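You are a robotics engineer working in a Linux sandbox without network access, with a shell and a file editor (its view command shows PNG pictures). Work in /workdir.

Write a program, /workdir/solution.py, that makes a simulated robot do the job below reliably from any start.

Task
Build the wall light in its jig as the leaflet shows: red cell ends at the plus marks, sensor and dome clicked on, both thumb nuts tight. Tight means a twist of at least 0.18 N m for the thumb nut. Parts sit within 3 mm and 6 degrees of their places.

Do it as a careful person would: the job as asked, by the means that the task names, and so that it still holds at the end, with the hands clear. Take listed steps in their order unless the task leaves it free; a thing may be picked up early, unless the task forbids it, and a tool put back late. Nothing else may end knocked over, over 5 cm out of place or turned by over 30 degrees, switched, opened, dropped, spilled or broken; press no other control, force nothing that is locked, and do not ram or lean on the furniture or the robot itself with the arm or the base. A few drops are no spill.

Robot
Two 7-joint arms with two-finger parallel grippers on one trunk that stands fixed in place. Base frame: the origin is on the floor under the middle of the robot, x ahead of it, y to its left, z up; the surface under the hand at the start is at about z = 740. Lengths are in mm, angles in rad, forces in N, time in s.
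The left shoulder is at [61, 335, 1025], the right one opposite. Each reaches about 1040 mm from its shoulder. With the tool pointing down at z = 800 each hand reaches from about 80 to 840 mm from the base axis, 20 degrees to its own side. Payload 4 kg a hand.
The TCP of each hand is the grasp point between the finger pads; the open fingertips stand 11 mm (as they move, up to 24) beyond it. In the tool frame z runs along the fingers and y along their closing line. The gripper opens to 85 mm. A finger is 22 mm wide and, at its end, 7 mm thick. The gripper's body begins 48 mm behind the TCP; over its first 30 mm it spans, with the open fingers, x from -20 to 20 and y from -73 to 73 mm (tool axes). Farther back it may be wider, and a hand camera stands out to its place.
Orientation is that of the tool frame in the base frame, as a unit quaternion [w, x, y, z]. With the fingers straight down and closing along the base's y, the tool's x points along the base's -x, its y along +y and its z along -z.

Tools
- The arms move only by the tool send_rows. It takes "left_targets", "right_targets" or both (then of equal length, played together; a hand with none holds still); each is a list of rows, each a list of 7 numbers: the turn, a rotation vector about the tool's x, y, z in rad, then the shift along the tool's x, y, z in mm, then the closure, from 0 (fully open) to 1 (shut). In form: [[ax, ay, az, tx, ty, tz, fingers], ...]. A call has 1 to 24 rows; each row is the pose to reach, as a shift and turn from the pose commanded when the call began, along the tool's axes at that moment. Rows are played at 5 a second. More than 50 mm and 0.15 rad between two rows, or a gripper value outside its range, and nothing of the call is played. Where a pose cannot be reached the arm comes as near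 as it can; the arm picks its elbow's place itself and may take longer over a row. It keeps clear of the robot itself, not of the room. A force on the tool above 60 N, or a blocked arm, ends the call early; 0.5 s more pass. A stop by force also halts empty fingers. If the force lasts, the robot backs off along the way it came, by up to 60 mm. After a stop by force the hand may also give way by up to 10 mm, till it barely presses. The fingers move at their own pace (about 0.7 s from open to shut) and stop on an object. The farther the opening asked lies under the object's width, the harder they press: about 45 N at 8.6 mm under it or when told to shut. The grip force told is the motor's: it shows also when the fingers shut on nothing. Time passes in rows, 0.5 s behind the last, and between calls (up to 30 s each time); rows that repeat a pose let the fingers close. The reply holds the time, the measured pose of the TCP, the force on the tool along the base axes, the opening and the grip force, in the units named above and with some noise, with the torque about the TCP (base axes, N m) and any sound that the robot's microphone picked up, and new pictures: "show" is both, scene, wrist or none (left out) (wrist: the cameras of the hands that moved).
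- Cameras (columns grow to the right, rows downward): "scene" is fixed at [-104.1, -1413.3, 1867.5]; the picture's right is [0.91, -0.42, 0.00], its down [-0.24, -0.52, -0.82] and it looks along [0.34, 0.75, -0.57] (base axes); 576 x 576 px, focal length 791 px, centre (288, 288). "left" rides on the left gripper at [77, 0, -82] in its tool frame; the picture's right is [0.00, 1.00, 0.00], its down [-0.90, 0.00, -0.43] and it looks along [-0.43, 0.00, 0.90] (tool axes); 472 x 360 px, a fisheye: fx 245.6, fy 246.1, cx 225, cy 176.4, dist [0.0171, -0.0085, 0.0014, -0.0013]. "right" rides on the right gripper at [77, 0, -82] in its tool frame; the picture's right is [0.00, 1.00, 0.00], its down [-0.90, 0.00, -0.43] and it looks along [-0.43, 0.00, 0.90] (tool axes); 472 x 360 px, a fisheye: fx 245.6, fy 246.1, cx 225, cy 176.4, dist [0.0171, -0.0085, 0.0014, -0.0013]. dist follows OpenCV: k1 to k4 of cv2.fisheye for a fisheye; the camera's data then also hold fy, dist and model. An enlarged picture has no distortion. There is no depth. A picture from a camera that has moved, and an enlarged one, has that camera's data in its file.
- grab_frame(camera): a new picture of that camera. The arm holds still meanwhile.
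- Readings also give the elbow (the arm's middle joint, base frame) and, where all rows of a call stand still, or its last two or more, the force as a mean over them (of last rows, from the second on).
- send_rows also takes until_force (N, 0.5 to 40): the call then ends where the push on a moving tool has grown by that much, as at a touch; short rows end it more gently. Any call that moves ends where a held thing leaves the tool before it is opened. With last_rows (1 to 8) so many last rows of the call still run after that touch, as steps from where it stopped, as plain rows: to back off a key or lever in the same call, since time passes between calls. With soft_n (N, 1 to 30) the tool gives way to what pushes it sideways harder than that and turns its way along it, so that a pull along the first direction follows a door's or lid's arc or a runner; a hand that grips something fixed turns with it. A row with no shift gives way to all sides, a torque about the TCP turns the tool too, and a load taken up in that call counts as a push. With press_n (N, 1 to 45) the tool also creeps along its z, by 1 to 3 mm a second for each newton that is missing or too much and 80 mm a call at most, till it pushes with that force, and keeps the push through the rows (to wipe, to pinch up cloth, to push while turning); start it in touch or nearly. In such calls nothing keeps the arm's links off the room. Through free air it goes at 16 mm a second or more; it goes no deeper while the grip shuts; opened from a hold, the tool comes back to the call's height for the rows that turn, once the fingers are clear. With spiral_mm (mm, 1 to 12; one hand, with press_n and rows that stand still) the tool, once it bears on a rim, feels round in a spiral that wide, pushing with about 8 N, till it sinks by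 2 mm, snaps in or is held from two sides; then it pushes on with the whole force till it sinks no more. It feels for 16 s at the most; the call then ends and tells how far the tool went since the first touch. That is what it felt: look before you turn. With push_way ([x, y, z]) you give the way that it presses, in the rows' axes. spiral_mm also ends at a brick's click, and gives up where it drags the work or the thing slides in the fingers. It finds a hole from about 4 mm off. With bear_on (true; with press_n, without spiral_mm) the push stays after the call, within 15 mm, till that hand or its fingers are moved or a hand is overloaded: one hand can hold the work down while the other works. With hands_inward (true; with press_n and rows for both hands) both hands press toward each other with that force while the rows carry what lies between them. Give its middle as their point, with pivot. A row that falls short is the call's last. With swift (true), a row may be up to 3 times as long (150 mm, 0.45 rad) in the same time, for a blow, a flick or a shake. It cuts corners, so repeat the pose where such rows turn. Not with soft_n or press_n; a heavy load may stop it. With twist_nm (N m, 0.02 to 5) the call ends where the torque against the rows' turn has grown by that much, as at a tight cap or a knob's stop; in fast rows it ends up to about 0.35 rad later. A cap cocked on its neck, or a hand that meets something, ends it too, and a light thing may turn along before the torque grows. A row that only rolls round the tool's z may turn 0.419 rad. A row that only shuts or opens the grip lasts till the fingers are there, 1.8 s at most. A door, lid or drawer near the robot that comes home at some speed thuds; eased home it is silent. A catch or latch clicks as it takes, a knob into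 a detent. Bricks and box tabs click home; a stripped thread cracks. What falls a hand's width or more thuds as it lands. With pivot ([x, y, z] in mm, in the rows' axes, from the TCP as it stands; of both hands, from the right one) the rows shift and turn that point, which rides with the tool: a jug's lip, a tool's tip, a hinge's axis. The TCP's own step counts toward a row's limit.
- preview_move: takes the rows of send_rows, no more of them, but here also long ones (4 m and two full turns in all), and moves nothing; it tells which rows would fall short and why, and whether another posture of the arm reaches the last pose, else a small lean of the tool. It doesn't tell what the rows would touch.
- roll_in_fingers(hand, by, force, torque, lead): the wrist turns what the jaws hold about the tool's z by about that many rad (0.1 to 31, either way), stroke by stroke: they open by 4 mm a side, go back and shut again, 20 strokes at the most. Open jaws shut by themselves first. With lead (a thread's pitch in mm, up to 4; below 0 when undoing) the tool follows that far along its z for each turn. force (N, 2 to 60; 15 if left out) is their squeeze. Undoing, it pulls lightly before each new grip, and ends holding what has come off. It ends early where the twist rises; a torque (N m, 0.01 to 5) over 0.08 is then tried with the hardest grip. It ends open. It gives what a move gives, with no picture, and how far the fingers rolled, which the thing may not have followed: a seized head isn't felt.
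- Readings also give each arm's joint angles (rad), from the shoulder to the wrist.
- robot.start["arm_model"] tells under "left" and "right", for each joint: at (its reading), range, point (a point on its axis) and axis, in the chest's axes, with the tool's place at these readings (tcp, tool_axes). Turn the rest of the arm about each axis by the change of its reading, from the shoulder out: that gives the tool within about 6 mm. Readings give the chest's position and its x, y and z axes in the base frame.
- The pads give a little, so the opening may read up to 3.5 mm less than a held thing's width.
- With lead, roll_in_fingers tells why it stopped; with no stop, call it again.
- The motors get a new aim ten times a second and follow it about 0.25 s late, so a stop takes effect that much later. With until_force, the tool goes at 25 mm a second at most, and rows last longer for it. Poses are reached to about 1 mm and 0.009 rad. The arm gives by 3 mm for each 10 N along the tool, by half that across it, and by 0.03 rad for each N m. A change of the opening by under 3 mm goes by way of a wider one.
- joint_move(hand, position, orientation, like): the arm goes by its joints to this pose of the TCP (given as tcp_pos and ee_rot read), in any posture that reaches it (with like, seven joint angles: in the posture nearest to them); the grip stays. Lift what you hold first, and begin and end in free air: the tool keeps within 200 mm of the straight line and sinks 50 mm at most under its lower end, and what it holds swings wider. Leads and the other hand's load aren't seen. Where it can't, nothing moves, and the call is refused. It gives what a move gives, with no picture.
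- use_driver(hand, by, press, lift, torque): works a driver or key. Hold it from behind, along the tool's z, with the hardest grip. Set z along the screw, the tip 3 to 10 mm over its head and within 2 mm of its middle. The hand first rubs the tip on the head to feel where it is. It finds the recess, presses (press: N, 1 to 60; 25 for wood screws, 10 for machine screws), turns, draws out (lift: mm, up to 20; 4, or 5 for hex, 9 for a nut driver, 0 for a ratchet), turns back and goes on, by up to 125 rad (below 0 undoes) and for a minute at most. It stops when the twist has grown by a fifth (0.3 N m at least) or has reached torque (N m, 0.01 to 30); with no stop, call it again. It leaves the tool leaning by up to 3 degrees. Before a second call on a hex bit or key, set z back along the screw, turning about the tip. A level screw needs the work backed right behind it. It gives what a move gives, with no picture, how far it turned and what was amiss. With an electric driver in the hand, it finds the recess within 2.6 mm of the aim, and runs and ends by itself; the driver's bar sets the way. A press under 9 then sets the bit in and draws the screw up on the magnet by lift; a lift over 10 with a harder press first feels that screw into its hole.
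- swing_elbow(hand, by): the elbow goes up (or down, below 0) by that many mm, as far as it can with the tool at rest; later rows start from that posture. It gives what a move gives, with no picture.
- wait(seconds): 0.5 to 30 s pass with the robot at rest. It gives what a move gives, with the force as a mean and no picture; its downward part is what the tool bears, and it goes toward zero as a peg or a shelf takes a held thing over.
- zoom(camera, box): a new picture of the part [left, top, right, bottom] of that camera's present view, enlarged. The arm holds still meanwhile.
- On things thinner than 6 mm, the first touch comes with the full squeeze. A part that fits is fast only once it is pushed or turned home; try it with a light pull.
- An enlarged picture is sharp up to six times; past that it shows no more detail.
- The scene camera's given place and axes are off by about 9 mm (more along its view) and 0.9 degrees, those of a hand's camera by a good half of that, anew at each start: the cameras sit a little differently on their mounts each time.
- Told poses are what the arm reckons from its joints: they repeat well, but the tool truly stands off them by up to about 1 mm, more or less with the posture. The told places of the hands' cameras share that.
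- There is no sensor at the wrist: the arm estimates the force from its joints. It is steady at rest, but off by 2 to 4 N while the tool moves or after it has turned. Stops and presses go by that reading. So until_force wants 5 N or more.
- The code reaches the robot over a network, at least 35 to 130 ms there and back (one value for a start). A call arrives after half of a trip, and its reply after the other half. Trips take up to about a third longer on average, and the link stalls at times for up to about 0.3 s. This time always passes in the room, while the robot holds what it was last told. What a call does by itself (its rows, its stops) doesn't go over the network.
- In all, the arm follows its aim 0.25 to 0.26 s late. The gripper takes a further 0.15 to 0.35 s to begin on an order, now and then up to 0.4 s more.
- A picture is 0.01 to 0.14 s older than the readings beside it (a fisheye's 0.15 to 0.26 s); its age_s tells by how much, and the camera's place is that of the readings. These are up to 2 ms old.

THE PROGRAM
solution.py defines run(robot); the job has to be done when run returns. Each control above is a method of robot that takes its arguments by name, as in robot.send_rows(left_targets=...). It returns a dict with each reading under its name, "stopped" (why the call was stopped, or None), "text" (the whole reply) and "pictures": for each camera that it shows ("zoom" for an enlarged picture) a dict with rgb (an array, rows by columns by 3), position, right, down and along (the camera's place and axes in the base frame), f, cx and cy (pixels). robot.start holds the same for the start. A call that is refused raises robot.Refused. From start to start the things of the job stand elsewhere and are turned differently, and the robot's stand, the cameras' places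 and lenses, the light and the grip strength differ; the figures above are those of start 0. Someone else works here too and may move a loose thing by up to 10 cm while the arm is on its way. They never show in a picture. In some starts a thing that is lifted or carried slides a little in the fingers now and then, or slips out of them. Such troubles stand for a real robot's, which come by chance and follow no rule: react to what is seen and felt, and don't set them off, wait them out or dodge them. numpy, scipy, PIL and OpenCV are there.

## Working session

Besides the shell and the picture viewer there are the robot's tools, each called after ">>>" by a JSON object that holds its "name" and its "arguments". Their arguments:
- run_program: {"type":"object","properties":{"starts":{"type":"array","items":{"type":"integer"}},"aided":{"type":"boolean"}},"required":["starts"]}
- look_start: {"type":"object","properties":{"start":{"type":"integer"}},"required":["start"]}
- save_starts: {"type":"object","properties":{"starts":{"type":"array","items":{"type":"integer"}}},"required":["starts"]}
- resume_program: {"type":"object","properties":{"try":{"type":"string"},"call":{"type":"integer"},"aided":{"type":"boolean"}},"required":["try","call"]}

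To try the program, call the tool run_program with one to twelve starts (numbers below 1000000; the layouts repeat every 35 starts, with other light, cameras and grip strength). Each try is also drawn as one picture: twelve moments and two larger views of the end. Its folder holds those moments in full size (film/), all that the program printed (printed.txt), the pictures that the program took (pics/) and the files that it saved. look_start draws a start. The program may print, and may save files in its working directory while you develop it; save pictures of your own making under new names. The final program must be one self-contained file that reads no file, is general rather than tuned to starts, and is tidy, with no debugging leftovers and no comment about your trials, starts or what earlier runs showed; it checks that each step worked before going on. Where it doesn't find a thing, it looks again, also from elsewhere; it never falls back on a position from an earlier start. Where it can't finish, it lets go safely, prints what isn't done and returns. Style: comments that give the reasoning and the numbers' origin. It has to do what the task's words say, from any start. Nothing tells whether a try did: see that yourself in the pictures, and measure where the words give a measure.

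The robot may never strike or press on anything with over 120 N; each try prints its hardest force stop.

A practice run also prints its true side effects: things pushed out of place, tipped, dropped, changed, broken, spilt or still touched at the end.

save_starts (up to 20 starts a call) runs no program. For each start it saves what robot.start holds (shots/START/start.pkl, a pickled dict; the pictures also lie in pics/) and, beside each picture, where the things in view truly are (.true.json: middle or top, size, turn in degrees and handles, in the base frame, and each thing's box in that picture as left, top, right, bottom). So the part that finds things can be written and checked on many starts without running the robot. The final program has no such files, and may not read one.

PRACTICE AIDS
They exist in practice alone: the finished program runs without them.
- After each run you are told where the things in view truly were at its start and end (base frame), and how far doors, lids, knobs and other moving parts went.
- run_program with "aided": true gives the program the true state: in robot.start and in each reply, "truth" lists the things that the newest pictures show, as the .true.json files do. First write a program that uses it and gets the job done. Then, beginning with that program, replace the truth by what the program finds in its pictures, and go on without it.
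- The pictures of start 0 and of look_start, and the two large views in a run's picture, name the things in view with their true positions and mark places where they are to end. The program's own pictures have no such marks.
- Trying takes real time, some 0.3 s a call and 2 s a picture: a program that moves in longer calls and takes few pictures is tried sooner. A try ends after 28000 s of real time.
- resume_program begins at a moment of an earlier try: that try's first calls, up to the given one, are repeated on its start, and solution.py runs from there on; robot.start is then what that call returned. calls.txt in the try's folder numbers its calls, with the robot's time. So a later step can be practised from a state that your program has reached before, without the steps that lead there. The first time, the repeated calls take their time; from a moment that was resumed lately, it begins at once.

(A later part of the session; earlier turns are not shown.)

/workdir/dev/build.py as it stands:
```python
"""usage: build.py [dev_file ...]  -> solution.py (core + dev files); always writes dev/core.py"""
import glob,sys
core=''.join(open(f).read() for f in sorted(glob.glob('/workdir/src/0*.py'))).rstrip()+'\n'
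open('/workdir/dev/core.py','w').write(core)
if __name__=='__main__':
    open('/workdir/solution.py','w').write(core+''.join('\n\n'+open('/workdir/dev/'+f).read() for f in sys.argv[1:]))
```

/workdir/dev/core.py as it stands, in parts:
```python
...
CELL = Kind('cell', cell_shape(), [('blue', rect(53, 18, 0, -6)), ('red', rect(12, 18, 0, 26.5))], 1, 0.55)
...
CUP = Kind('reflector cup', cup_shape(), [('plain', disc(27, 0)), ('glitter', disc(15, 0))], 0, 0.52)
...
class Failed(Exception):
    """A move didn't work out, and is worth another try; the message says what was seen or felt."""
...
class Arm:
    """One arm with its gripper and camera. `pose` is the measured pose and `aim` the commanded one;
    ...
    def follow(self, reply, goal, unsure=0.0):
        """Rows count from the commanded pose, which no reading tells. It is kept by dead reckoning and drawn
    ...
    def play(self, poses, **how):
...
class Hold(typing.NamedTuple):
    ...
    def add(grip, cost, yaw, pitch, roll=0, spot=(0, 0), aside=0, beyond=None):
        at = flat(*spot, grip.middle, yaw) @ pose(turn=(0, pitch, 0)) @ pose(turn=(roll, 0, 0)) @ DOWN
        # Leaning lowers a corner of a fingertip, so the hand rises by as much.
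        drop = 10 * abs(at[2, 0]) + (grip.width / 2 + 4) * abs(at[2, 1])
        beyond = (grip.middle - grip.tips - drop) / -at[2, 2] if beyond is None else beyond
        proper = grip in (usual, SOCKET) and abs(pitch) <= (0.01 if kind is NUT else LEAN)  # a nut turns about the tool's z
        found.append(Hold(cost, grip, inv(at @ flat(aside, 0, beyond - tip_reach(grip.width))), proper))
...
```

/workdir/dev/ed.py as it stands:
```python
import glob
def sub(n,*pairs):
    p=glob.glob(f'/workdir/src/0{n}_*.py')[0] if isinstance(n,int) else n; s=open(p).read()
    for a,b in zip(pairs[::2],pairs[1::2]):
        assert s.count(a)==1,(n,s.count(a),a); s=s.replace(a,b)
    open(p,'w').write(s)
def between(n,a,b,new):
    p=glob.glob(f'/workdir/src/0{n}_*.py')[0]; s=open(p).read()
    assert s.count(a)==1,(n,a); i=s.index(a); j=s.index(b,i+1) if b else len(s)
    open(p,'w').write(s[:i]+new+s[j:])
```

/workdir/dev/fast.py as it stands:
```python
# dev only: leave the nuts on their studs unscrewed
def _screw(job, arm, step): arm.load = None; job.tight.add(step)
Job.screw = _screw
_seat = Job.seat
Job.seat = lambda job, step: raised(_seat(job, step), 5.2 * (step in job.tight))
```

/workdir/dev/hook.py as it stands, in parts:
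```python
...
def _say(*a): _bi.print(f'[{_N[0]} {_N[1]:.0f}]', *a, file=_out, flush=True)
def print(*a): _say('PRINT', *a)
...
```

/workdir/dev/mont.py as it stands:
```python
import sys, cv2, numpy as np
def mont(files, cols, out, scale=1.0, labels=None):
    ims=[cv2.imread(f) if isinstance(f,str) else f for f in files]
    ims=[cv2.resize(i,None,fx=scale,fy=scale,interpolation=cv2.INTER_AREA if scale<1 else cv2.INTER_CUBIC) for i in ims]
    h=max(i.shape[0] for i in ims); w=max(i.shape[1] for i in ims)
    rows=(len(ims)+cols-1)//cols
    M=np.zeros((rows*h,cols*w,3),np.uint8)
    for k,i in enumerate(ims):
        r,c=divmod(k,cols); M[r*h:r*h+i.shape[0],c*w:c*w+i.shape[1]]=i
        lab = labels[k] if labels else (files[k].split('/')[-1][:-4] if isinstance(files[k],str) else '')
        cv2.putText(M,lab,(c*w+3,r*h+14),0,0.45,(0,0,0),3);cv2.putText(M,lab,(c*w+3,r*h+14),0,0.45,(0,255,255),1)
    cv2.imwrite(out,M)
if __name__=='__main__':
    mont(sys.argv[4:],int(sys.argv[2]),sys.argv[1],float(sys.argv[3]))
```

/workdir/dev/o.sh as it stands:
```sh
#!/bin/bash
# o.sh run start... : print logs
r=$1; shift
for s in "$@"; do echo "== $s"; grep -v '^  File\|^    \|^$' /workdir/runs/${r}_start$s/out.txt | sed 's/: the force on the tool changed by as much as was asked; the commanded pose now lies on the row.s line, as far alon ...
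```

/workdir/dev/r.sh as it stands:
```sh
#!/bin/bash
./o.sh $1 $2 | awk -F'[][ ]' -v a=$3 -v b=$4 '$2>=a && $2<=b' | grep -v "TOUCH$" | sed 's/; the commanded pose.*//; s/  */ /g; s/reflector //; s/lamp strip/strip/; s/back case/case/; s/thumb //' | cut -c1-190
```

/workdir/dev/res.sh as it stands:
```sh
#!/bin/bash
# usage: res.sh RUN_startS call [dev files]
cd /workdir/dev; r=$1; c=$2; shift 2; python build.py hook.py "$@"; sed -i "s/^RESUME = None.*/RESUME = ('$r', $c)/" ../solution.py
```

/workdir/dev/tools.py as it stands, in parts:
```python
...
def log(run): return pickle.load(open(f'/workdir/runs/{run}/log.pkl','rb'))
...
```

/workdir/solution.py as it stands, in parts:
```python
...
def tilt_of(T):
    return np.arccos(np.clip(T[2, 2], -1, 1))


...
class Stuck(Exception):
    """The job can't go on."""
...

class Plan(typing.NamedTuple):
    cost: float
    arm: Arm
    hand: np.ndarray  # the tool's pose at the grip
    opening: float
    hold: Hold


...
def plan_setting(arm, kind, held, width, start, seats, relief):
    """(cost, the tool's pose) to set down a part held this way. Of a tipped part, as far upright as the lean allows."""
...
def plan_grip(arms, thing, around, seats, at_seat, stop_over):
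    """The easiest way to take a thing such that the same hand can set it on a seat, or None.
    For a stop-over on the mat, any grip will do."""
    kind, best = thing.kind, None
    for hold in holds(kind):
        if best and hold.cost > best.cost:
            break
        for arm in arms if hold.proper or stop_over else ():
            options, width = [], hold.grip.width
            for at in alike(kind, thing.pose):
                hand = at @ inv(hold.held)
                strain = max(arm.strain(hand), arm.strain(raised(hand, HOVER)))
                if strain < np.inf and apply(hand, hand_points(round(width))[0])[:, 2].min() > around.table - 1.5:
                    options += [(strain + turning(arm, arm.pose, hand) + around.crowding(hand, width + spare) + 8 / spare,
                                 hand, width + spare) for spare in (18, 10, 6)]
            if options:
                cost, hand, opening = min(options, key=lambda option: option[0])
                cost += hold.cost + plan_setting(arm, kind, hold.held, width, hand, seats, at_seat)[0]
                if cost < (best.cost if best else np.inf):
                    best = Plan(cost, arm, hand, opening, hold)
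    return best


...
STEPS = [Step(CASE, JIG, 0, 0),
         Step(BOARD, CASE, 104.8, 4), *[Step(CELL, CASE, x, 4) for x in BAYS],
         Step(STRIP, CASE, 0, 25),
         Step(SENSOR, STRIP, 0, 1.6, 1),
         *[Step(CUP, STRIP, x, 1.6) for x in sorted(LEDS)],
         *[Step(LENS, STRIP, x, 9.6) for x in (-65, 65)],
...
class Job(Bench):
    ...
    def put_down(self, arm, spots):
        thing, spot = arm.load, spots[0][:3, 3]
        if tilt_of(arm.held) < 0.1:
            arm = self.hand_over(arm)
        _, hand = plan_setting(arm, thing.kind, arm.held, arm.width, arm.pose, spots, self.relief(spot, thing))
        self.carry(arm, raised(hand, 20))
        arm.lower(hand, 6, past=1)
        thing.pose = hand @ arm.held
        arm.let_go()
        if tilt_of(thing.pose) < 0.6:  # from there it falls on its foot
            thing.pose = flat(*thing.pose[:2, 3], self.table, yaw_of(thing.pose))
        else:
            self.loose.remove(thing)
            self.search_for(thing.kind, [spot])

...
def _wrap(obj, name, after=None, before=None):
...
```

```bash
cd /workdir/dev; ./r.sh 029 4 0 146 | grep -v "stops so far" | head -50; cat > jt.py <<'E'
from tools import log
import sys, numpy as np
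L=log(sys.argv[1])
for i in range(int(sys.argv[2]),min(int(sys.argv[3]),len(L['calls']))+1):
    n,k,r=L['calls'][i-1]
    for s in ('left','right'):
        if s+'_targets' in k or k.get('hand')==s: print(i,n[:5],s[0],len(k.get(s+'_targets',[])),np.round(r[s+'_tcp_pos']).astype(int),np.round(r[s+'_joint angles'],1),np.round(r[s+'_elbow']).astype(int),np.round(r[s+'_contact_force']).astype(int),r[s+'_width'])
E
python jt.py 029_start4 1 45 | sed 's/  */ /g'
```

```text
== 4
[2 0] STEP 16 dome
[4 408] elbow [ 183.2 45.9 1167.9] -> [ 264. -47.9 1261.9]
[4 408] PICK dome [ 481. -168. 750.] tilt=176 right cost=31.2 open=44 lean=[ -0. 135. 0.] yaw=-85
[5 408] fit#0 v2 dome m=0.83 d=[0.18 0.26 0.11] [ -3 -10 0] z=759.5
[6 411] lowered err=[ 0.4 0.2 -0.5] [ 1 -4 0] F=[1.2 1. 1.4]
[7 412] gripped w=25.8 dheld=[-0.14 -0.03 -0.5 ] [4 0 0] F=[1.5 1.3 0.7]
[7 412] PUTDOWN [470. 0. 740.]
[10 421] lowered err=[ 0.2 -0. 0.8] [-5 2 -2] F=[-1.2 -1.4 2. ]
[18 431] EXAMINE#0 v5 dome [470. -29. 748.] -> [470.4 -25.3 750.5] tilt=179 m=1.10 cpu=2
[18 431] STEP 16 dome
[20 444] elbow [ 26.1 67.9 1157.1] -> [ 158.1 -19.1 1290.1]
[20 444] PICK dome [470. -25. 750.] tilt=179 right cost=32.4 open=44 lean=[ -0. 140. 0.] yaw=-46
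[21 444] fit#1 v6 dome m=0.86 d=[ 0.2 -0.3 0.78] [0 0 0] z=759.1
[22 448] lowered err=[ 0.6 -0.1 -0. ] [-2 2 -1] F=[-0.8 0.6 1.1]
[23 449] gripped w=25.8 dheld=[ 0.49 0.03 -0.01] [-2 0 -1] F=[-0.4 0.4 0.6]
[23 449] PUTDOWN [470. 0. 740.]
[26 458] lowered err=[-0. 0.1 0.3] [3 0 1] F=[-1. 0.1 3.1]
[34 468] EXAMINE#1 v9 dome [469. -28. 748.] -> [469.1 -23.8 749.5] tilt=180 m=1.24 cpu=2
[34 468] STEP 16 dome
[36 480] elbow [ 37.1 64. 1172. ] -> [ 148.1 -8.9 1283. ]
[36 480] PICK dome [469. -24. 749.] tilt=180 right cost=32.5 open=44 lean=[ -0. 140. 0.] yaw=-46
[37 480] fit#2 v10 dome m=0.85 d=[-0.12 0.01 -0.53] [0 0 0] z=759.4
[38 484] lowered err=[ 0.2 -0.3 -0.7] [1 1 3] F=[ 0.1 -0.2 1. ]
[39 486] gripped w=25.5 dheld=[ 0.18 -0.03 -0.22] [ 0 -2 3] F=[ 0.6 -0.8 0.5]
[39 486] PUTDOWN [470. 0. 740.]
[40 490] > send_rows {} stopped in row 17 (right hand): the held thing left the tool
[40 490] PRINT Trying again: the dome left the fingers on the way.
[48 499] EXAMINE#2 v13 dome [458. -36. 748.] -> [461.7 -33.8 750.8] tilt=180 m=1.29 cpu=2
[48 499] STEP 16 dome
[49 509] PICK dome [462. -34. 751.] tilt=180 right cost=31.4 open=44 lean=[ -0. -140. 0.] yaw=-66
[50 509] fit#3 v14 dome m=0.73 d=[ 0.62 -0.31 1.41] [-1 1 1] z=758.8
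[51 512] lowered err=[-0.4 -0.1 -0.5] [0 1 0] F=[0.4 1.2 2.1]
[52 514] gripped w=25.5 dheld=[-0.03 0. -0.47] [-1 0 0] F=[0.4 1.2 1.7]
[52 514] PUTDOWN [460. 0. 740.]
[54 520] elbow [ 99. 64.1 1169. ] -> [ 186. 5. 1247.]
[55 522] lowered err=[ 0.3 -0.1 -0.5] [-2 3 2] F=[0.1 0.1 2.6]
[63 532] EXAMINE#3 v17 dome [470. -18. 748.] -> [470.5 -20.2 750.7] tilt=174 m=0.76 cpu=2
[63 532] STEP 16 dome
[64 542] PICK dome [471. -20. 751.] tilt=174 right cost=31.6 open=44 lean=[ -0. 135. 0.] yaw=-40
[65 542] fit#4 v18 dome m=0.82 d=[0.06 0.3 0.32] [ -3 -18 -1] z=759.7
[66 545] lowered err=[-0.4 -0.4 -0.2] [ 1 2 -3] F=[-0.5 -0.8 0.4]
[67 547] gripped w=25.8 dheld=[-0.29 0.05 -0.01] [-1 0 -4] F=[-0.6 0. -0.8]
[67 547] PUTDOWN [470. 0. 740.]
[69 555] lowered err=[0.1 0. 0.6] [-5 0 3] F=[ 0.8 -0.7 5.6]
[77 564] EXAMINE#4 v21 dome [470. -28. 748.] -> [470.3 -25.1 750.5] tilt=177 m=0.95 cpu=2
[77 564] STEP 16 dome
[81 583] elbow [ 38.9 -39.1 1226. ] -> [ 132. 8.1 1286.1]
[81 583] PICK dome [470. -25. 750.] tilt=177 left cost=31.8 open=44 lean=[ -0. 135. 0.] yaw=31
[82 583] fit#5 v22 dome m=0.76 d=[0.7 0.31 0.88] [ 9 -24 -2] z=759.0
3 send_ r 9 [ 482 -156 824] [ 1.3 1.2 1.1 1.4 -0.3 1.3 -1.8] [ 183 46 1168] [ 2 -1 -1] 43.5
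4 swing r 0 [ 482 -156 823] [ 1. 1. 0.4 1.4 0.3 1.3 -2.3] [ 264 -48 1262] [ 0 -2 -2] 43.5
6 send_ r 14 [ 482 -156 767] [ 1. 1.1 0.4 1.4 0.2 1.2 -2.3] [ 276 -29 1223] [1 1 1] 43.5
7 send_ r 1 [ 482 -156 767] [ 1. 1.1 0.4 1.4 0.2 1.2 -2.3] [ 276 -29 1223] [2 1 1] 25.8
8 send_ r 24 [474 1 792] [ 0.7 1.2 -0.4 0.9 0.6 1.6 0.3] [ 347 -72 1192] [1 0 1] 25.8
9 send_ r 3 [470 5 788] [ 0.7 1.2 -0.4 0.9 0.7 1.6 0.4] [ 349 -71 1187] [2 2 3] 25.8
10 send_ r 8 [470 5 769] [ 0.7 1.2 -0.4 0.9 0.7 1.6 0.4] [ 352 -67 1176] [-1 -1 2] 25.8
11 send_ r 1 [470 5 768] [ 0.7 1.2 -0.4 1. 0.7 1.6 0.4] [ 352 -68 1178] [ 0 -1 -2] 30.9
12 send_ r 4 [470 5 813] [ 0.7 1.1 -0.4 0.9 0.7 1.7 0.4] [ 347 -77 1200] [ 0 0 -2] 30.9
13 send_ r 9 [470 25 940] [ 0.4 0.7 -0.6 1.3 0.4 1.3 0.5] [ 321 -235 1340] [-1 1 -1] 85.3
15 send_ r 5 [470 -4 940] [ 0.3 0.7 -0.7 1.4 0.4 1.2 0.6] [ 314 -256 1352] [ 0 1 -2] 85.3
17 send_ r 10 [494 -29 940] [ 0.9 0.6 0.6 1.4 -0.3 1.2 -0.3] [ 218 -131 1360] [-1 0 -2] 85.3
19 send_ r 11 [462 -17 823] [ 1.7 1.2 1.3 1.6 -0.5 1. -1.3] [ 26 68 1157] [-1 1 -2] 44.5
20 swing r 0 [462 -18 824] [ 1.3 0.9 0.4 1.6 0.5 0.9 -2.1] [ 158 -19 1290] [-1 0 -3] 44.5
22 send_ r 14 [462 -17 768] [ 1.3 1. 0.4 1.6 0.5 0.8 -2.2] [ 165 8 1253] [-1 1 1] 44.5
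23 send_ r 1 [462 -17 768] [ 1.3 1. 0.4 1.6 0.5 0.8 -2.2] [ 165 8 1253] [0 0 1] 25.8
24 send_ r 24 [469 5 788] [ 0.8 1.2 -0.3 1. 0.6 1.6 0.4] [ 342 -67 1193] [1 1 2] 25.8
25 send_ r 1 [470 5 788] [ 0.8 1.2 -0.3 1. 0.6 1.6 0.4] [ 342 -67 1193] [2 1 2] 25.8
26 send_ r 8 [470 6 768] [ 0.8 1.2 -0.3 1. 0.6 1.6 0.4] [ 345 -63 1181] [-1 0 3] 25.8
27 send_ r 1 [470 5 767] [ 0.8 1.2 -0.3 1. 0.6 1.6 0.4] [ 345 -63 1180] [-1 0 0] 30.9
28 send_ r 4 [470 6 812] [ 0.8 1.1 -0.4 0.9 0.6 1.6 0.5] [ 340 -73 1205] [ 0 0 -1] 30.9
29 send_ r 9 [470 25 940] [ 0.4 0.7 -0.6 1.3 0.4 1.3 0.6] [ 312 -228 1347] [ 0 0 -1] 85.3
31 send_ r 5 [468 -3 940] [ 0.3 0.7 -0.6 1.4 0.4 1.2 0.6] [ 305 -249 1357] [-1 0 0] 85.3
33 send_ r 10 [494 -28 940] [ 1. 0.7 0.6 1.4 -0.4 1.2 -0.3] [ 214 -123 1357] [-2 0 0] 85.3
35 send_ r 11 [461 -16 822] [ 1.7 1.2 1.2 1.6 -0.5 1. -1.4] [ 37 64 1172] [-1 0 -1] 43.5
36 swing r 0 [461 -15 823] [ 1.3 0.9 0.5 1.6 0.4 0.9 -2. ] [ 148 -9 1283] [-1 0 -1] 43.5
38 send_ r 14 [461 -16 768] [ 1.3 1. 0.5 1.6 0.4 0.8 -2.1] [ 155 15 1246] [0 0 1] 43.5
39 send_ r 1 [461 -16 768] [ 1.3 1. 0.5 1.6 0.4 0.8 -2.1] [ 154 15 1246] [ 1 -1 0] 25.5
40 send_ r 24 [470 3 796] [ 0.9 1. -0.1 1.2 0.5 1.4 -0.5] [ 284 -46 1240] [ 0 -1 0] 16.3
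41 send_ r 1 [470 3 796] [ 0.9 1. -0.1 1.2 0.5 1.4 -0.5] [ 284 -46 1240] [ 0 -1 0] 21.8
42 send_ r 4 [470 3 841] [ 0.9 1. -0.1 1.2 0.5 1.4 -0.4] [ 275 -58 1263] [ 0 -2 -2] 21.8
43 send_ r 8 [496 8 940] [ 0.5 0.7 -0.2 1.3 0.2 1.2 -0.3] [ 286 -203 1356] [ 0 0 -1] 85.3
45 send_ r 5 [479 -23 940] [ 0.5 0.6 -0.2 1.4 0.2 1.2 -0.2] [ 270 -224 1374] [0 1 0] 85.3
```

```bash
cd /workdir/dev; python - <<'E'
from ed import *
sub(6,"""                cost += hold.cost + plan_setting(arm, kind, hold.held, width, hand, seats, at_seat)[0]
""","""                cost += hold.cost + (0 if from_below(hold.held) else plan_setting(arm, kind, hold.held, width, hand, seats, at_seat)[0])
""","""class Plan(typing.NamedTuple):""",'''def from_below(held):
    return tilt_of(held) < 0.1


class Plan(typing.NamedTuple):''')
sub(8,"if tilt_of(arm.held) < 0.1:","if from_below(arm.held):")
E
./res.sh 025_start4 247; cat >> ../solution.py <<'E'
del STEPS[17:]
def _lim(job,step):
    if _N[0]>90: raise Stuck('limit')
_wrap(Job,'attempt',None,_lim)
E
```

```text
(no output)
```

>>> {"name": "resume_program", "arguments": {"try": "025_start4", "call": 247, "aided": true}}

```text
start 4: the program ran to its end; ended at 478 s after 47 calls; force stops 0; side effects: none; picture: runs/030_start4/film.png
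truly, at the start (base frame, mm): back case middle [690.0, 186.0, 771.0], turned -86.0 degrees; light hood middle [694.0, -146.0, 761.0], turned -88.0 degrees; lamp strip middle [765.0, 90.0, 755.0], turned -90.0 degrees; lithium cell middle [440.0, 298.0, 749.0], turned 176.0 degrees; lithium cell middle [558.0, 264.0, 753.0], turned 0.0 degrees; lithium cell middle [366.0, 147.0, 749.0], turned 54.0 degrees; driver board middle [770.0, 304.0, 749.0], turned 51.0 degrees; reflector cup middle [480.0, -2.0, 748.0], turned 171.0 degrees; reflector cup middle [655.0, -342.0, 748.0], turned 43.0 degrees; reflector cup middle [651.0, -479.0, 748.0], turned -178.0 degrees; reflector cup middle [507.0, -91.0, 748.0], turned 94.0 degrees; reflector cup middle [803.0, -328.0, 748.0], turned -79.0 degrees; reflector cup middle [502.0, -232.0, 748.0], turned 158.0 degrees; triple lens middle [764.0, -181.0, 745.0], turned -86.0 degrees; triple lens middle [725.0, -366.0, 745.0], turned -66.0 degrees; sensor block middle [469.0, 410.0, 749.0], turned 155.0 degrees
truly, at the end (base frame, mm): back case middle [584.0, -9.0, 777.0], turned -90.0 degrees; light hood middle [584.0, -10.0, 779.0], turned -90.0 degrees; triple lens middle [585.0, -75.0, 786.0], turned -90.0 degrees; triple lens middle [584.0, 56.0, 786.0], turned -90.0 degrees; sensor dome middle [584.0, -10.0, 805.0], turned -9.0 degrees; thumb nut middle [591.0, 372.0, 747.0], turned 41.0 degrees; thumb nut middle [454.0, -406.0, 747.0], turned -119.0 degrees; lower shell middle [563.0, -691.0, 751.0], turned -90.0 degrees; plug block middle [643.0, -620.0, 750.0], turned -90.0 degrees; torch battery middle [648.0, -690.0, 752.0], turned -90.0 degrees
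```

```bash
cd /workdir/dev; ./r.sh 030 4 0 146 | grep -v "stops so far" | head -40; python jt.py 030_start4 7 40 | sed 's/  */ /g'
```

```text
== 4
[2 0] STEP 16 dome
[3 402] PICK dome [ 481. -168. 750.] tilt=176 right cost=12.5 open=44 lean=[-0. 0. 0.] yaw=-86
[4 402] fit#0 v2 dome m=0.80 d=[0.07 0.26 0.44] [-33 -46 -1] z=759.2
[5 405] lowered err=[ 0.5 -0.1 -0.1] [ 3 4 -1] F=[-0.1 -0.1 1.5]
[6 406] gripped w=25.8 dheld=[-0.05 0.06 0.01] [-4 -3 -1] F=[-0.3 0.1 1.9]
[6 406] PUTDOWN [470. 0. 740.]
[9 417] elbow [ 134. 92. 1363.8] -> [ 166.9 185.1 1405.1]
[16 428] elbow [ 414.2 -481.1 1195.1] -> [ 414.2 -481. 1196.2]
[21 435] elbow [ 402.1 -474.9 1223.1] -> [ 402.1 -474.9 1223.1]
[31 454] lowered err=[-0.1 0.1 -0.6] [-3 5 0] F=[-2. 0. 2.8]
[33 456] STEP 16 dome
[34 459] PICK dome [470. 0. 749.] tilt=0 left cost=1.8 open=44 lean=[-0. -0. 0.] yaw=30
[35 459] fit#1 v3 dome m=0.82 d=[-0.96 -0.09 -0.19] [0 0 0] z=739.8
[36 462] lowered err=[-0.1 -0.1 -0.3] [2 0 0] F=[-0.7 -0.8 1.1]
[38 464] fit#2 v4 dome m=0.47 d=[-0.35 -0.07 -0.09] [1 0 0] z=739.9
[38 464] gripped w=25.8 dheld=[-0.17 -0.05 0.12] [1 2 0] F=[-1.1 -0.3 -0.6]
[40 467] fit#3 v5 dome m=0.55 d=[-0.11 0. -0.16] [0 0 0] z=818.1
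[40 467] fit#4 v5 dome m=0.56 d=[-0.1 0.05 -0.14] [ 9 -1 0] z=818.2
[40 467] hold d=[0.01 0.01 0. ] [0 0 0]
[40 467] reg v5 err=[-0.5 -0.5 -0.7] -1 m=0.57
[40 467] carrier d=[-0.03 0.03 -0.07] [ 1 -2 0] m=0.55
[42 470] > send_rows {'until_force': 9} heard: snap
[42 470] lowered err=[-0.5 -0.1 -1.2] [-5 -4 0] F=[-1.3 0.9 7.2]
[42 470] INSERT dome ok=True calls=2
[45 473] reg v6 err=[-0.4 -0.7 -0. ] -3 m=0.58
[45 473] carrier d=[-0.02 0.02 0. ] [0 0 0] m=0.56
[45 473] fit#5 v6 dome m=0.82 d=[0.42 0.13 0.45] [-3 0 0] z=795.2
[45 473] SEAT dome shows=True sits=True off=[0.45 0.14 0.45] [-3 0 0]
[45 473] PRINT The wall light is built.
[47 478] END real 160 cpu 3
7 send_ r 24 [ 400 -251 890] [ 0.5 0.3 0.4 2.1 -0.2 0.8 0.7] [ 179 -270 1424] [ 0 0 -1] 25.8
8 send_ l 9 [400 130 890] [ 1.3 0.6 1.2 1.9 -0.7 1. -0.6] [ 134 92 1364] [2 0 3] 43.5
9 swing l 0 [401 130 890] [ 1. 0.4 0.6 1.9 -0.3 0.9 -1. ] [ 167 185 1405] [ 2 -1 0] 43.5
10 send_ l 6 [400 78 890] [ 0.5 0.4 0.3 2.1 -1. 0.8 -0.2] [ 216 259 1409] [ 0 -1 2] 43.5
11 send_ l 6 [400 25 890] [ 0.1 0.7 0.1 2.2 -1.6 1.1 0.6] [ 337 300 1340] [ 2 -2 2] 43.5
12 send_ l 5 [400 -20 891] [ 0. 1.1 -0.1 2.1 -1.7 1.5 0.9] [ 442 326 1201] [ 1 -2 3] 43.5
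13 send_ r 6 [ 400 -197 890] [-0. 0.4 0.1 2.1 -0.8 0.9 1.5] [ 224 -336 1412] [0 1 1] 25.8
14 send_ r 6 [ 400 -145 890] [-0.3 0.7 -0. 2.2 -1.2 1.1 2.1] [ 328 -417 1337] [0 1 0] 25.8
15 send_ r 5 [ 400 -100 890] [-0.4 1.2 -0.2 2.1 -1.3 1.4 2.4] [ 414 -481 1195] [-1 0 0] 25.8
16 swing r 0 [ 400 -100 890] [-0.4 1.2 -0.2 2.1 -1.3 1.4 2.4] [ 414 -481 1196] [0 1 0] 25.8
17 send_ l 9 [400 -60 890] [ 0.1 1.1 -0.2 2.1 -1.8 1.4 0.9] [ 442 297 1198] [-1 -2 1] 43.5
18 send_ l 1 [400 -60 889] [ 0.1 1.2 -0.2 2.1 -1.8 1.4 0.9] [ 443 297 1197] [ 1 -2 2] 25.8
19 send_ r 1 [ 400 -100 890] [-0.4 1.2 -0.2 2.1 -1.3 1.4 2.4] [ 414 -481 1196] [-1 0 1] 43.5
20 send_ r 2 [ 400 -107 890] [-0.4 1.1 -0.2 2.1 -1.3 1.3 2.4] [ 402 -475 1223] [-1 1 0] 43.5
21 swing r 0 [ 400 -108 890] [-0.4 1.1 -0.2 2.1 -1.3 1.3 2.4] [ 402 -475 1223] [-1 1 0] 43.5
22 send_ r 5 [ 400 -152 890] [-0.3 0.7 -0. 2.2 -1.2 1.1 2. ] [ 312 -402 1354] [0 2 0] 43.5
23 send_ r 6 [ 400 -205 891] [ 0.1 0.4 0.1 2.1 -0.7 0.8 1.4] [ 211 -326 1417] [-2 3 0] 43.5
24 send_ r 5 [ 400 -250 890] [ 0.5 0.3 0.3 2.1 -0.2 0.8 0.7] [ 180 -272 1424] [-2 2 1] 43.5
25 send_ l 4 [400 -12 890] [ 0. 1.1 -0.1 2.2 -1.7 1.4 0.9] [ 430 327 1225] [-1 -3 2] 25.8
26 send_ l 5 [399 32 890] [ 0.1 0.7 0.1 2.2 -1.5 1.1 0.5] [ 318 298 1356] [ 1 -2 0] 25.8
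27 send_ l 6 [400 85 890] [ 0.5 0.4 0.3 2.1 -0.9 0.7 -0.4] [ 207 256 1412] [ 0 -1 0] 25.8
28 send_ l 5 [399 130 890] [ 0.9 0.4 0.6 1.9 -0.3 0.9 -1. ] [ 170 188 1405] [ 0 -1 -2] 25.8
29 send_ r 8 [ 400 -430 890] [ 0.1 0.3 0.5 2.1 -0.2 0.8 0.9] [ 206 -318 1419] [-2 1 0] 43.5
30 send_ l 13 [470 0 785] [ 0.9 0.8 0.4 1.6 -0.4 0.8 -0.9] [ 256 87 1307] [ 1 1 -2] 25.8
31 send_ l 8 [470 0 765] [ 0.9 0.9 0.4 1.6 -0.4 0.8 -0.9] [ 264 81 1296] [-2 0 3] 25.8
32 send_ l 1 [470 0 765] [ 0.9 0.9 0.4 1.6 -0.4 0.8 -0.9] [ 264 81 1296] [-1 0 2] 30.3
33 send_ l 4 [470 0 810] [ 0.9 0.8 0.4 1.5 -0.4 0.9 -0.9] [ 245 93 1319] [0 0 0] 30.3
34 send_ l 9 [470 0 821] [ 0.9 0.8 0.4 1.5 -0.4 0.9 -0.9] [ 243 97 1324] [1 0 1] 43.5
36 send_ l 14 [469 -1 765] [ 0.9 0.9 0.4 1.6 -0.4 0.8 -0.9] [ 263 81 1297] [-1 -1 1] 43.5
37 send_ l 1 [469 -1 765] [ 0.9 0.9 0.4 1.6 -0.4 0.8 -0.9] [ 263 82 1297] [-1 0 -1] 25.8
39 send_ l 9 [585 -10 844] [ 0.8 0.9 0.4 1.1 -0.4 1.2 -0.9] [ 313 101 1270] [-1 1 0] 25.8
```

```bash
cd /workdir/dev; cat > fault.py <<'E'
# dev only: let parts go on the way, to practise the recovery
_FT = dict(armed=False, hit=set(), rng=None, rate={CUP: 0.15, CELL: 0.25}, other=0.45)
def _arm_fault(job, step):
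    if _FT['rng'] is None: _FT['rng'] = np.random.default_rng(int(abs(job.arms[0].mount[0, 3]) * 1e4) + 1)
    _FT['armed'] = step not in _FT['hit'] and _FT['rng'].random() < _FT['rate'].get(step.kind, _FT['other'])
    _FT['hit'].add(step)
_wrap(Job, 'attempt', None, _arm_fault)
_go = Arm.go
def _go2(arm, poses, **how):
    if arm.load and not how and _FT['armed']:
        _FT['armed'] = False
        k = _FT['rng'].integers(5, len(poses) + 5); part = (poses + poses[-1:] * 5)[:k]
        if len(part) > 20: arm.play(part[:-20]); part = part[-20:]
        rows = arm.rows(part)
        for r in rows[-3:]: r[6] = 1 - (arm.width + 5) / 85
        arm.follow(arm.call('send_rows', **{arm.side + '_targets': rows}), part[-1])
        arm.play([arm.aim])
        _say('FAULT', arm.load.kind.name, f'{k}/{len(poses)}', (arm.pose @ arm.held)[:3, 3].round(), 'empty' if arm.empty else f'w={arm.width}')
        raise Failed('injected')
    _go(arm, poses, **how)
Arm.go = _go2
E
python build.py hook.py fast.py fault.py
```

```text
(no output)
```

>>> {"name": "run_program", "arguments": {"starts": [24,25,28,29,30,31,33,3], "aided": true}}

```text
start 24: the program ran to its end; ended at 920 s after 479 calls; force stops 0; side effects: none; picture: runs/031_start24/film.png
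truly, at the start (base frame, mm): back case middle [637.0, 133.0, 771.0], turned -86.0 degrees; light hood middle [626.0, -189.0, 761.0], turned -88.0 degrees; lamp strip middle [715.0, 40.0, 755.0], turned -90.0 degrees; lithium cell middle [508.0, 262.0, 753.0], turned 0.0 degrees; lithium cell middle [350.0, 224.0, 749.0], turned 82.0 degrees; lithium cell middle [440.0, 32.0, 749.0], turned -115.0 degrees; driver board middle [625.0, 361.0, 749.0], turned -52.0 degrees; reflector cup middle [393.0, -404.0, 748.0], turned 90.0 degrees; reflector cup middle [439.0, -54.0, 748.0], turned -70.0 degrees; reflector cup middle [421.0, -220.0, 748.0], turned -13.0 degrees; reflector cup middle [453.0, -359.0, 748.0], turned 178.0 degrees; reflector cup middle [651.0, -471.0, 748.0], turned -79.0 degrees; reflector cup middle [421.0, -160.0, 748.0], turned 52.0 degrees; triple lens middle [704.0, -250.0, 745.0], turned -93.0 degrees; triple lens middle [807.0, -358.0, 745.0], turned -131.0 degrees; sensor block middle [427.0, 277.0, 749.0], turned -99.0 degrees
truly, at the end (base frame, mm): back case middle [534.0, -61.0, 777.0], turned -90.0 degrees; light hood middle [607.0, -190.0, 761.0], turned -90.0 degrees; lamp strip middle [534.0, -61.0, 774.0], turned -90.0 degrees; lithium cell middle [534.0, -116.0, 759.0], turned -90.0 degrees; lithium cell middle [533.0, -48.0, 759.0], turned -90.0 degrees; driver board middle [534.0, -166.0, 759.0], turned -90.0 degrees; reflector cup middle [535.0, 35.0, 781.0], turned 90.0 degrees; reflector cup middle [535.0, -27.0, 781.0], turned -55.0 degrees; reflector cup middle [535.0, 3.0, 781.0], turned -13.0 degrees; reflector cup middle [535.0, -126.0, 781.0], turned 178.0 degrees; reflector cup middle [535.0, -157.0, 781.0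], turned -43.0 degrees; reflector cup middle [535.0, -95.0, 781.0], turned 53.0 degrees; triple lens middle [648.0, -159.0, 747.0], turned -90.0 degrees; triple lens middle [535.0, -127.0, 786.0], turned -90.0 degrees; sensor block middle [534.0, -61.0, 782.0], turned -90.0 degrees; sensor dome middle [772.0, -481.0, 749.0], turned 41.0 degrees

start 25: the program ran to its end; ended at 744 s after 441 calls; force stops 0; side effects: none; picture: runs/031_start25/film.png
truly, at the start (base frame, mm): back case middle [635.0, 169.0, 771.0], turned -94.0 degrees; light hood middle [636.0, -155.0, 761.0], turned -90.0 degrees; lamp strip middle [715.0, 90.0, 755.0], turned -90.0 degrees; lithium cell middle [455.0, 355.0, 751.0], turned 130.0 degrees; lithium cell middle [508.0, 264.0, 753.0], turned 0.0 degrees; lithium cell middle [362.0, 234.0, 749.0], turned -45.0 degrees; driver board middle [403.0, 113.0, 749.0], turned 145.0 degrees; reflector cup middle [349.0, -423.0, 748.0], turned -38.0 degrees; reflector cup middle [516.0, -408.0, 748.0], turned 108.0 degrees; reflector cup middle [413.0, -54.0, 748.0], turned -147.0 degrees; reflector cup middle [467.0, -52.0, 748.0], turned -169.0 degrees; reflector cup middle [373.0, -156.0, 748.0], turned 92.0 degrees; reflector cup middle [451.0, -208.0, 748.0], turned -140.0 degrees; triple lens middle [710.0, -175.0, 745.0], turned -76.0 degrees; triple lens middle [533.0, -329.0, 745.0], turned -176.0 degrees; sensor block middle [388.0, 291.0, 749.0], turned 180.0 degrees
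truly, at the end (base frame, mm): back case middle [533.0, -9.0, 777.0], turned -90.0 degrees; light hood middle [533.0, -9.0, 779.0], turned -90.0 degrees; triple lens middle [534.0, -74.0, 786.0], turned -90.0 degrees; triple lens middle [533.0, 57.0, 786.0], turned -90.0 degrees; sensor dome middle [533.0, -9.0, 805.0], turned 106.0 degrees; thumb nut middle [533.0, 118.0, 808.0], turned 177.0 degrees; thumb nut middle [541.0, -187.0, 753.0], turned -120.0 degrees; plug block middle [593.0, -620.0, 750.0], turned -90.0 degrees; lower shell middle [513.0, -691.0, 751.0], turned -90.0 degrees; torch battery middle [598.0, -690.0, 752.0], turned -90.0 degrees

start 28: the program ran to its end; ended at 1004 s after 540 calls; force stops 0; side effects: none; picture: runs/031_start28/film.png
truly, at the start (base frame, mm): back case middle [677.0, 139.0, 771.0], turned -90.0 degrees; light hood middle [684.0, -170.0, 761.0], turned -91.0 degrees; lamp strip middle [765.0, 90.0, 755.0], turned -90.0 degrees; lithium cell middle [451.0, 339.0, 749.0], turned -15.0 degrees; lithium cell middle [389.0, 254.0, 749.0], turned -159.0 degrees; lithium cell middle [375.0, 114.0, 749.0], turned 123.0 degrees; driver board middle [606.0, 408.0, 749.0], turned -104.0 degrees; reflector cup middle [589.0, -277.0, 748.0], turned -155.0 degrees; reflector cup middle [737.0, -352.0, 748.0], turned -156.0 degrees; reflector cup middle [506.0, -107.0, 748.0], turned 23.0 degrees; reflector cup middle [571.0, -444.0, 748.0], turned -117.0 degrees; reflector cup middle [452.0, -282.0, 748.0], turned 114.0 degrees; reflector cup middle [393.0, -138.0, 748.0], turned -109.0 degrees; triple lens middle [484.0, 1.0, 745.0], turned -59.0 degrees; triple lens middle [634.0, -366.0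, 745.0], turned 8.0 degrees; sensor block middle [742.0, 410.0, 749.0], turned 175.0 degrees
truly, at the end (base frame, mm): back case middle [584.0, -10.0, 777.0], turned -90.0 degrees; light hood middle [710.0, -169.0, 761.0], turned -89.0 degrees; lamp strip middle [584.0, -11.0, 774.0], turned -90.0 degrees; driver board middle [584.0, -115.0, 759.0], turned -90.0 degrees; reflector cup middle [585.0, -76.0, 781.0], turned -125.0 degrees; reflector cup middle [585.0, 23.0, 781.0], turned -155.0 degrees; reflector cup middle [585.0, -44.0, 781.0], turned 99.0 degrees; reflector cup middle [585.0, 86.0, 781.0], turned -23.0 degrees; reflector cup middle [585.0, -107.0, 781.0], turned 144.0 degrees; reflector cup middle [585.0, 55.0, 781.0], turned -94.0 degrees; triple lens middle [585.0, -76.0, 786.0], turned -90.0 degrees; triple lens middle [439.0, 1.0, 745.0], turned 149.0 degrees; sensor block middle [584.0, -11.0, 782.0], turned -180.0 degrees; sensor dome middle [805.0, -323.0, 749.0], turned 140.0 degrees; thumb nut middle [680.0, 382.0, 747.0], turned 146.0 degrees; thumb nut middle [758.0, -126.0, 747.0], turned 1.0 degrees

start 29: the program ran to its end; ended at 700 s after 376 calls; force stops 0; side effects: none; picture: runs/031_start29/film.png
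truly, at the start (base frame, mm): back case middle [700.0, 257.0, 771.0], turned -90.0 degrees; light hood middle [678.0, -96.0, 761.0], turned -90.0 degrees; lamp strip middle [765.0, 190.0, 755.0], turned -90.0 degrees; lithium cell middle [612.0, 434.0, 749.0], turned 88.0 degrees; lithium cell middle [558.0, 364.0, 753.0], turned 0.0 degrees; lithium cell middle [558.0, 316.0, 753.0], turned 0.0 degrees; driver board middle [440.0, 512.0, 749.0], turned -94.0 degrees; reflector cup middle [485.0, -284.0, 748.0], turned 53.0 degrees; reflector cup middle [492.0, 128.0, 748.0], turned 108.0 degrees; reflector cup middle [566.0, -112.0, 748.0], turned 94.0 degrees; reflector cup middle [475.0, -229.0, 748.0], turned -119.0 degrees; reflector cup middle [423.0, 61.0, 748.0], turned -111.0 degrees; reflector cup middle [368.0, -10.0, 748.0], turned 41.0 degrees; triple lens middle [767.0, -10.0, 745.0], turned -83.0 degrees; triple lens middle [379.0, -184.0, 745.0], turned -148.0 degrees; sensor block middle [640.0, 309.0, 749.0], turned -9.0 degrees
truly, at the end (base frame, mm): back case middle [584.0, 90.0, 777.0], turned -90.0 degrees; light hood middle [697.0, -71.0, 761.0], turned -94.0 degrees; lamp strip middle [583.0, 89.0, 774.0], turned -90.0 degrees; reflector cup middle [584.0, 186.0, 781.0], turned 152.0 degrees; reflector cup middle [583.0, 123.0, 781.0], turned 41.0 degrees; triple lens middle [582.0, 24.0, 786.0], turned -90.0 degrees; triple lens middle [584.0, 155.0, 786.0], turned 89.0 degrees; sensor block middle [583.0, 89.0, 782.0], turned -1.0 degrees; sensor dome middle [727.0, -378.0, 749.0], turned -23.0 degrees; thumb nut middle [863.0, 344.0, 747.0], turned -47.0 degrees; thumb nut middle [637.0, -390.0, 747.0], turned -162.0 degrees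; lower shell middle [563.0, -591.0, 751.0], turned -90.0 degrees; plug block middle [643.0, -520.0, 750.0], turned -90.0 degrees; torch battery middle [648.0, -590.0, 752.0], turned -90.0 degrees

start 30: the program ran to its end; ended at 1218 s after 573 calls; force stops 0; side effects: none; picture: runs/031_start30/film.png
truly, at the start (base frame, mm): back case middle [645.0, 214.0, 771.0], turned -90.0 degrees; light hood middle [624.0, -102.0, 761.0], turned -89.0 degrees; lamp strip middle [715.0, 140.0, 755.0], turned -90.0 degrees; lithium cell middle [457.0, 429.0, 749.0], turned -141.0 degrees; lithium cell middle [393.0, 304.0, 749.0], turned 30.0 degrees; lithium cell middle [434.0, 143.0, 749.0], turned -40.0 degrees; driver board middle [670.0, 457.0, 749.0], turned -114.0 degrees; reflector cup middle [373.0, -313.0, 748.0], turned 115.0 degrees; reflector cup middle [411.0, -97.0, 748.0], turned -112.0 degrees; reflector cup middle [441.0, -332.0, 748.0], turned 32.0 degrees; reflector cup middle [569.0, -317.0, 748.0], turned 41.0 degrees; reflector cup middle [320.0, -148.0, 748.0], turned -78.0 degrees; reflector cup middle [469.0, -219.0, 748.0], turned -81.0 degrees; triple lens middle [435.0, 42.0, 745.0], turned 83.0 degrees; triple lens middle [820.0, -267.0, 745.0], turned 54.0 degrees; sensor block middle [794.0, 404.0, 749.0], turned -123.0 degrees
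truly, at the end (base frame, mm): back case middle [534.0, 41.0, 777.0], turned -90.0 degrees; light hood middle [622.0, -102.0, 761.0], turned -89.0 degrees; lamp strip middle [534.0, 41.0, 774.0], turned -90.0 degrees; reflector cup middle [534.0, -55.0, 781.0], turned 114.0 degrees; reflector cup middle [533.0, 75.0, 781.0], turned -111.0 degrees; reflector cup middle [534.0, 7.0, 781.0], turned 45.0 degrees; reflector cup middle [533.0, 137.0, 781.0], turned 86.0 degrees; reflector cup middle [534.0, -24.0, 781.0], turned -64.0 degrees; reflector cup middle [533.0, 106.0, 781.0], turned -51.0 degrees; triple lens middle [475.0, 118.0, 750.0], turned 103.0 degrees; triple lens middle [532.0, 106.0, 786.0], turned 90.0 degrees; sensor block middle [534.0, 41.0, 782.0], turned -90.0 degrees; sensor dome middle [630.0, -352.0, 749.0], turned 53.0 degrees; thumb nut middle [447.0, 243.0, 747.0], turned -98.0 degrees; thumb nut middle [520.0, -221.0, 747.0], turned -87.0 degrees; plug block middle [593.0, -570.0, 750.0], turned -90.0 degrees

start 31: the program ran to its end; ended at 811 s after 418 calls; force stops 0; side effects: none; picture: runs/031_start31/film.png
truly, at the start (base frame, mm): back case middle [695.0, 248.0, 771.0], turned -92.0 degrees; light hood middle [676.0, -61.0, 761.0], turned -93.0 degrees; lamp strip middle [770.0, 176.0, 755.0], turned -92.0 degrees; lithium cell middle [653.0, 387.0, 749.0], turned -70.0 degrees; lithium cell middle [422.0, 331.0, 749.0], turned 59.0 degrees; lithium cell middle [504.0, 246.0, 749.0], turned 74.0 degrees; driver board middle [391.0, 408.0, 749.0], turned -33.0 degrees; reflector cup middle [634.0, -256.0, 748.0], turned -113.0 degrees; reflector cup middle [594.0, -132.0, 748.0], turned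 -62.0 degrees; reflector cup middle [370.0, -208.0, 748.0], turned 132.0 degrees; reflector cup middle [425.0, 31.0, 748.0], turned -75.0 degrees; reflector cup middle [774.0, -211.0, 748.0], turned -165.0 degrees; reflector cup middle [488.0, 76.0, 748.0], turned -8.0 degrees; triple lens middle [768.0, -128.0, 745.0], turned -92.0 degrees; triple lens middle [567.0, -227.0, 745.0], turned 83.0 degrees; sensor block middle [868.0, 349.0, 749.0], turned 113.0 degrees
truly, at the end (base frame, mm): back case middle [584.0, 89.0, 777.0], turned -90.0 degrees; light hood middle [385.0, 41.0, 767.0], turned -95.0 degrees; lamp strip middle [584.0, 89.0, 774.0], turned -90.0 degrees; driver board middle [584.0, -16.0, 759.0], turned -90.0 degrees; reflector cup middle [584.0, -7.0, 781.0], turned -26.0 degrees; reflector cup middle [584.0, 185.0, 781.0], turned 56.0 degrees; reflector cup middle [584.0, 155.0, 781.0], turned -105.0 degrees; triple lens middle [585.0, 155.0, 786.0], turned -90.0 degrees; sensor dome middle [844.0, -305.0, 749.0], turned -48.0 degrees; thumb nut middle [842.0, 395.0, 747.0], turned -110.0 degrees; thumb nut middle [616.0, -313.0, 747.0], turned 145.0 degrees; lower shell middle [563.0, -591.0, 751.0], turned -90.0 degrees; plug block middle [643.0, -520.0, 750.0], turned -90.0 degrees; torch battery middle [648.0, -590.0, 752.0], turned -90.0 degrees

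start 33: the program ran to its end; ended at 737 s after 399 calls; force stops 0; side effects: none; picture: runs/031_start33/film.png
truly, at the start (base frame, mm): back case middle [635.0, 206.0, 771.0], turned -86.0 degrees; light hood middle [644.0, -150.0, 761.0], turned -91.0 degrees; lamp strip middle [715.0, 140.0, 755.0], turned -90.0 degrees; lithium cell middle [531.0, 510.0, 749.0], turned 49.0 degrees; lithium cell middle [590.0, 333.0, 749.0], turned -86.0 degrees; lithium cell middle [508.0, 266.0, 753.0], turned 0.0 degrees; driver board middle [351.0, 260.0, 749.0], turned -169.0 degrees; reflector cup middle [417.0, -47.0, 748.0], turned -129.0 degrees; reflector cup middle [421.0, -361.0, 748.0], turned -141.0 degrees; reflector cup middle [402.0, 69.0, 748.0], turned 46.0 degrees; reflector cup middle [499.0, -299.0, 748.0], turned -74.0 degrees; reflector cup middle [853.0, -300.0, 748.0], turned 159.0 degrees; reflector cup middle [397.0, -159.0, 748.0], turned -94.0 degrees; triple lens middle [713.0, -124.0, 745.0], turned -82.0 degrees; triple lens middle [309.0, -220.0, 745.0], turned -154.0 degrees; sensor block middle [752.0, 313.0, 749.0], turned -90.0 degrees
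truly, at the end (base frame, mm): back case middle [533.0, 40.0, 777.0], turned -90.0 degrees; light hood middle [534.0, 40.0, 779.0], turned -90.0 degrees; triple lens middle [534.0, 105.0, 786.0], turned -90.0 degrees; triple lens middle [533.0, -25.0, 786.0], turned -90.0 degrees; sensor dome middle [534.0, 40.0, 805.0], turned -146.0 degrees; thumb nut middle [533.0, 167.0, 808.0], turned 92.0 degrees; thumb nut middle [533.0, -87.0, 808.0], turned 83.0 degrees; plug block middle [593.0, -570.0, 750.0], turned -90.0 degrees; lower shell middle [513.0, -641.0, 751.0], turned -90.0 degrees; torch battery middle [598.0, -640.0, 752.0], turned -90.0 degrees

start 3: the program ran to its end; ended at 832 s after 418 calls; force stops 0; side effects: none; picture: runs/031_start3/film.png
truly, at the start (base frame, mm): back case middle [688.0, 304.0, 771.0], turned -89.0 degrees; light hood middle [683.0, -25.0, 761.0], turned -90.0 degrees; lamp strip middle [765.0, 240.0, 755.0], turned -90.0 degrees; lithium cell middle [591.0, 550.0, 749.0], turned -10.0 degrees; lithium cell middle [394.0, 284.0, 749.0], turned -121.0 degrees; lithium cell middle [504.0, 209.0, 749.0], turned -86.0 degrees; driver board middle [775.0, 564.0, 749.0], turned 156.0 degrees; reflector cup middle [331.0, -200.0, 748.0], turned -149.0 degrees; reflector cup middle [758.0, -26.0, 748.0], turned 31.0 degrees; reflector cup middle [618.0, -155.0, 748.0], turned -30.0 degrees; reflector cup middle [451.0, 119.0, 748.0], turned -64.0 degrees; reflector cup middle [742.0, -105.0, 748.0], turned -19.0 degrees; reflector cup middle [507.0, 67.0, 748.0], turned 46.0 degrees; triple lens middle [501.0, -123.0, 745.0], turned -166.0 degrees; triple lens middle [493.0, -302.0, 745.0], turned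 -21.0 degrees; sensor block middle [489.0, 558.0, 749.0], turned 92.0 degrees
truly, at the end (base frame, mm): back case middle [583.0, 141.0, 777.0], turned -90.0 degrees; light hood middle [680.0, 152.0, 761.0], turned -90.0 degrees; lamp strip middle [583.0, 141.0, 774.0], turned -90.0 degrees; driver board middle [583.0, 36.0, 759.0], turned 90.0 degrees; reflector cup middle [583.0, 236.0, 781.0], turned -17.0 degrees; reflector cup middle [583.0, 205.0, 781.0], turned 0.0 degrees; triple lens middle [583.0, 205.0, 786.0], turned -90.0 degrees; triple lens middle [583.0, 75.0, 786.0], turned -90.0 degrees; sensor block middle [583.0, 141.0, 782.0], turned 90.0 degrees; sensor dome middle [808.0, -141.0, 749.0], turned -68.0 degrees; thumb nut middle [673.0, 545.0, 747.0], turned -109.0 degrees; thumb nut middle [515.0, -230.0, 747.0], turned -108.0 degrees; lower shell middle [563.0, -541.0, 751.0], turned -90.0 degrees; plug block middle [643.0, -470.0, 750.0], turned -90.0 degrees; torch battery middle [648.0, -540.0, 752.0], turned -90.0 degrees
```

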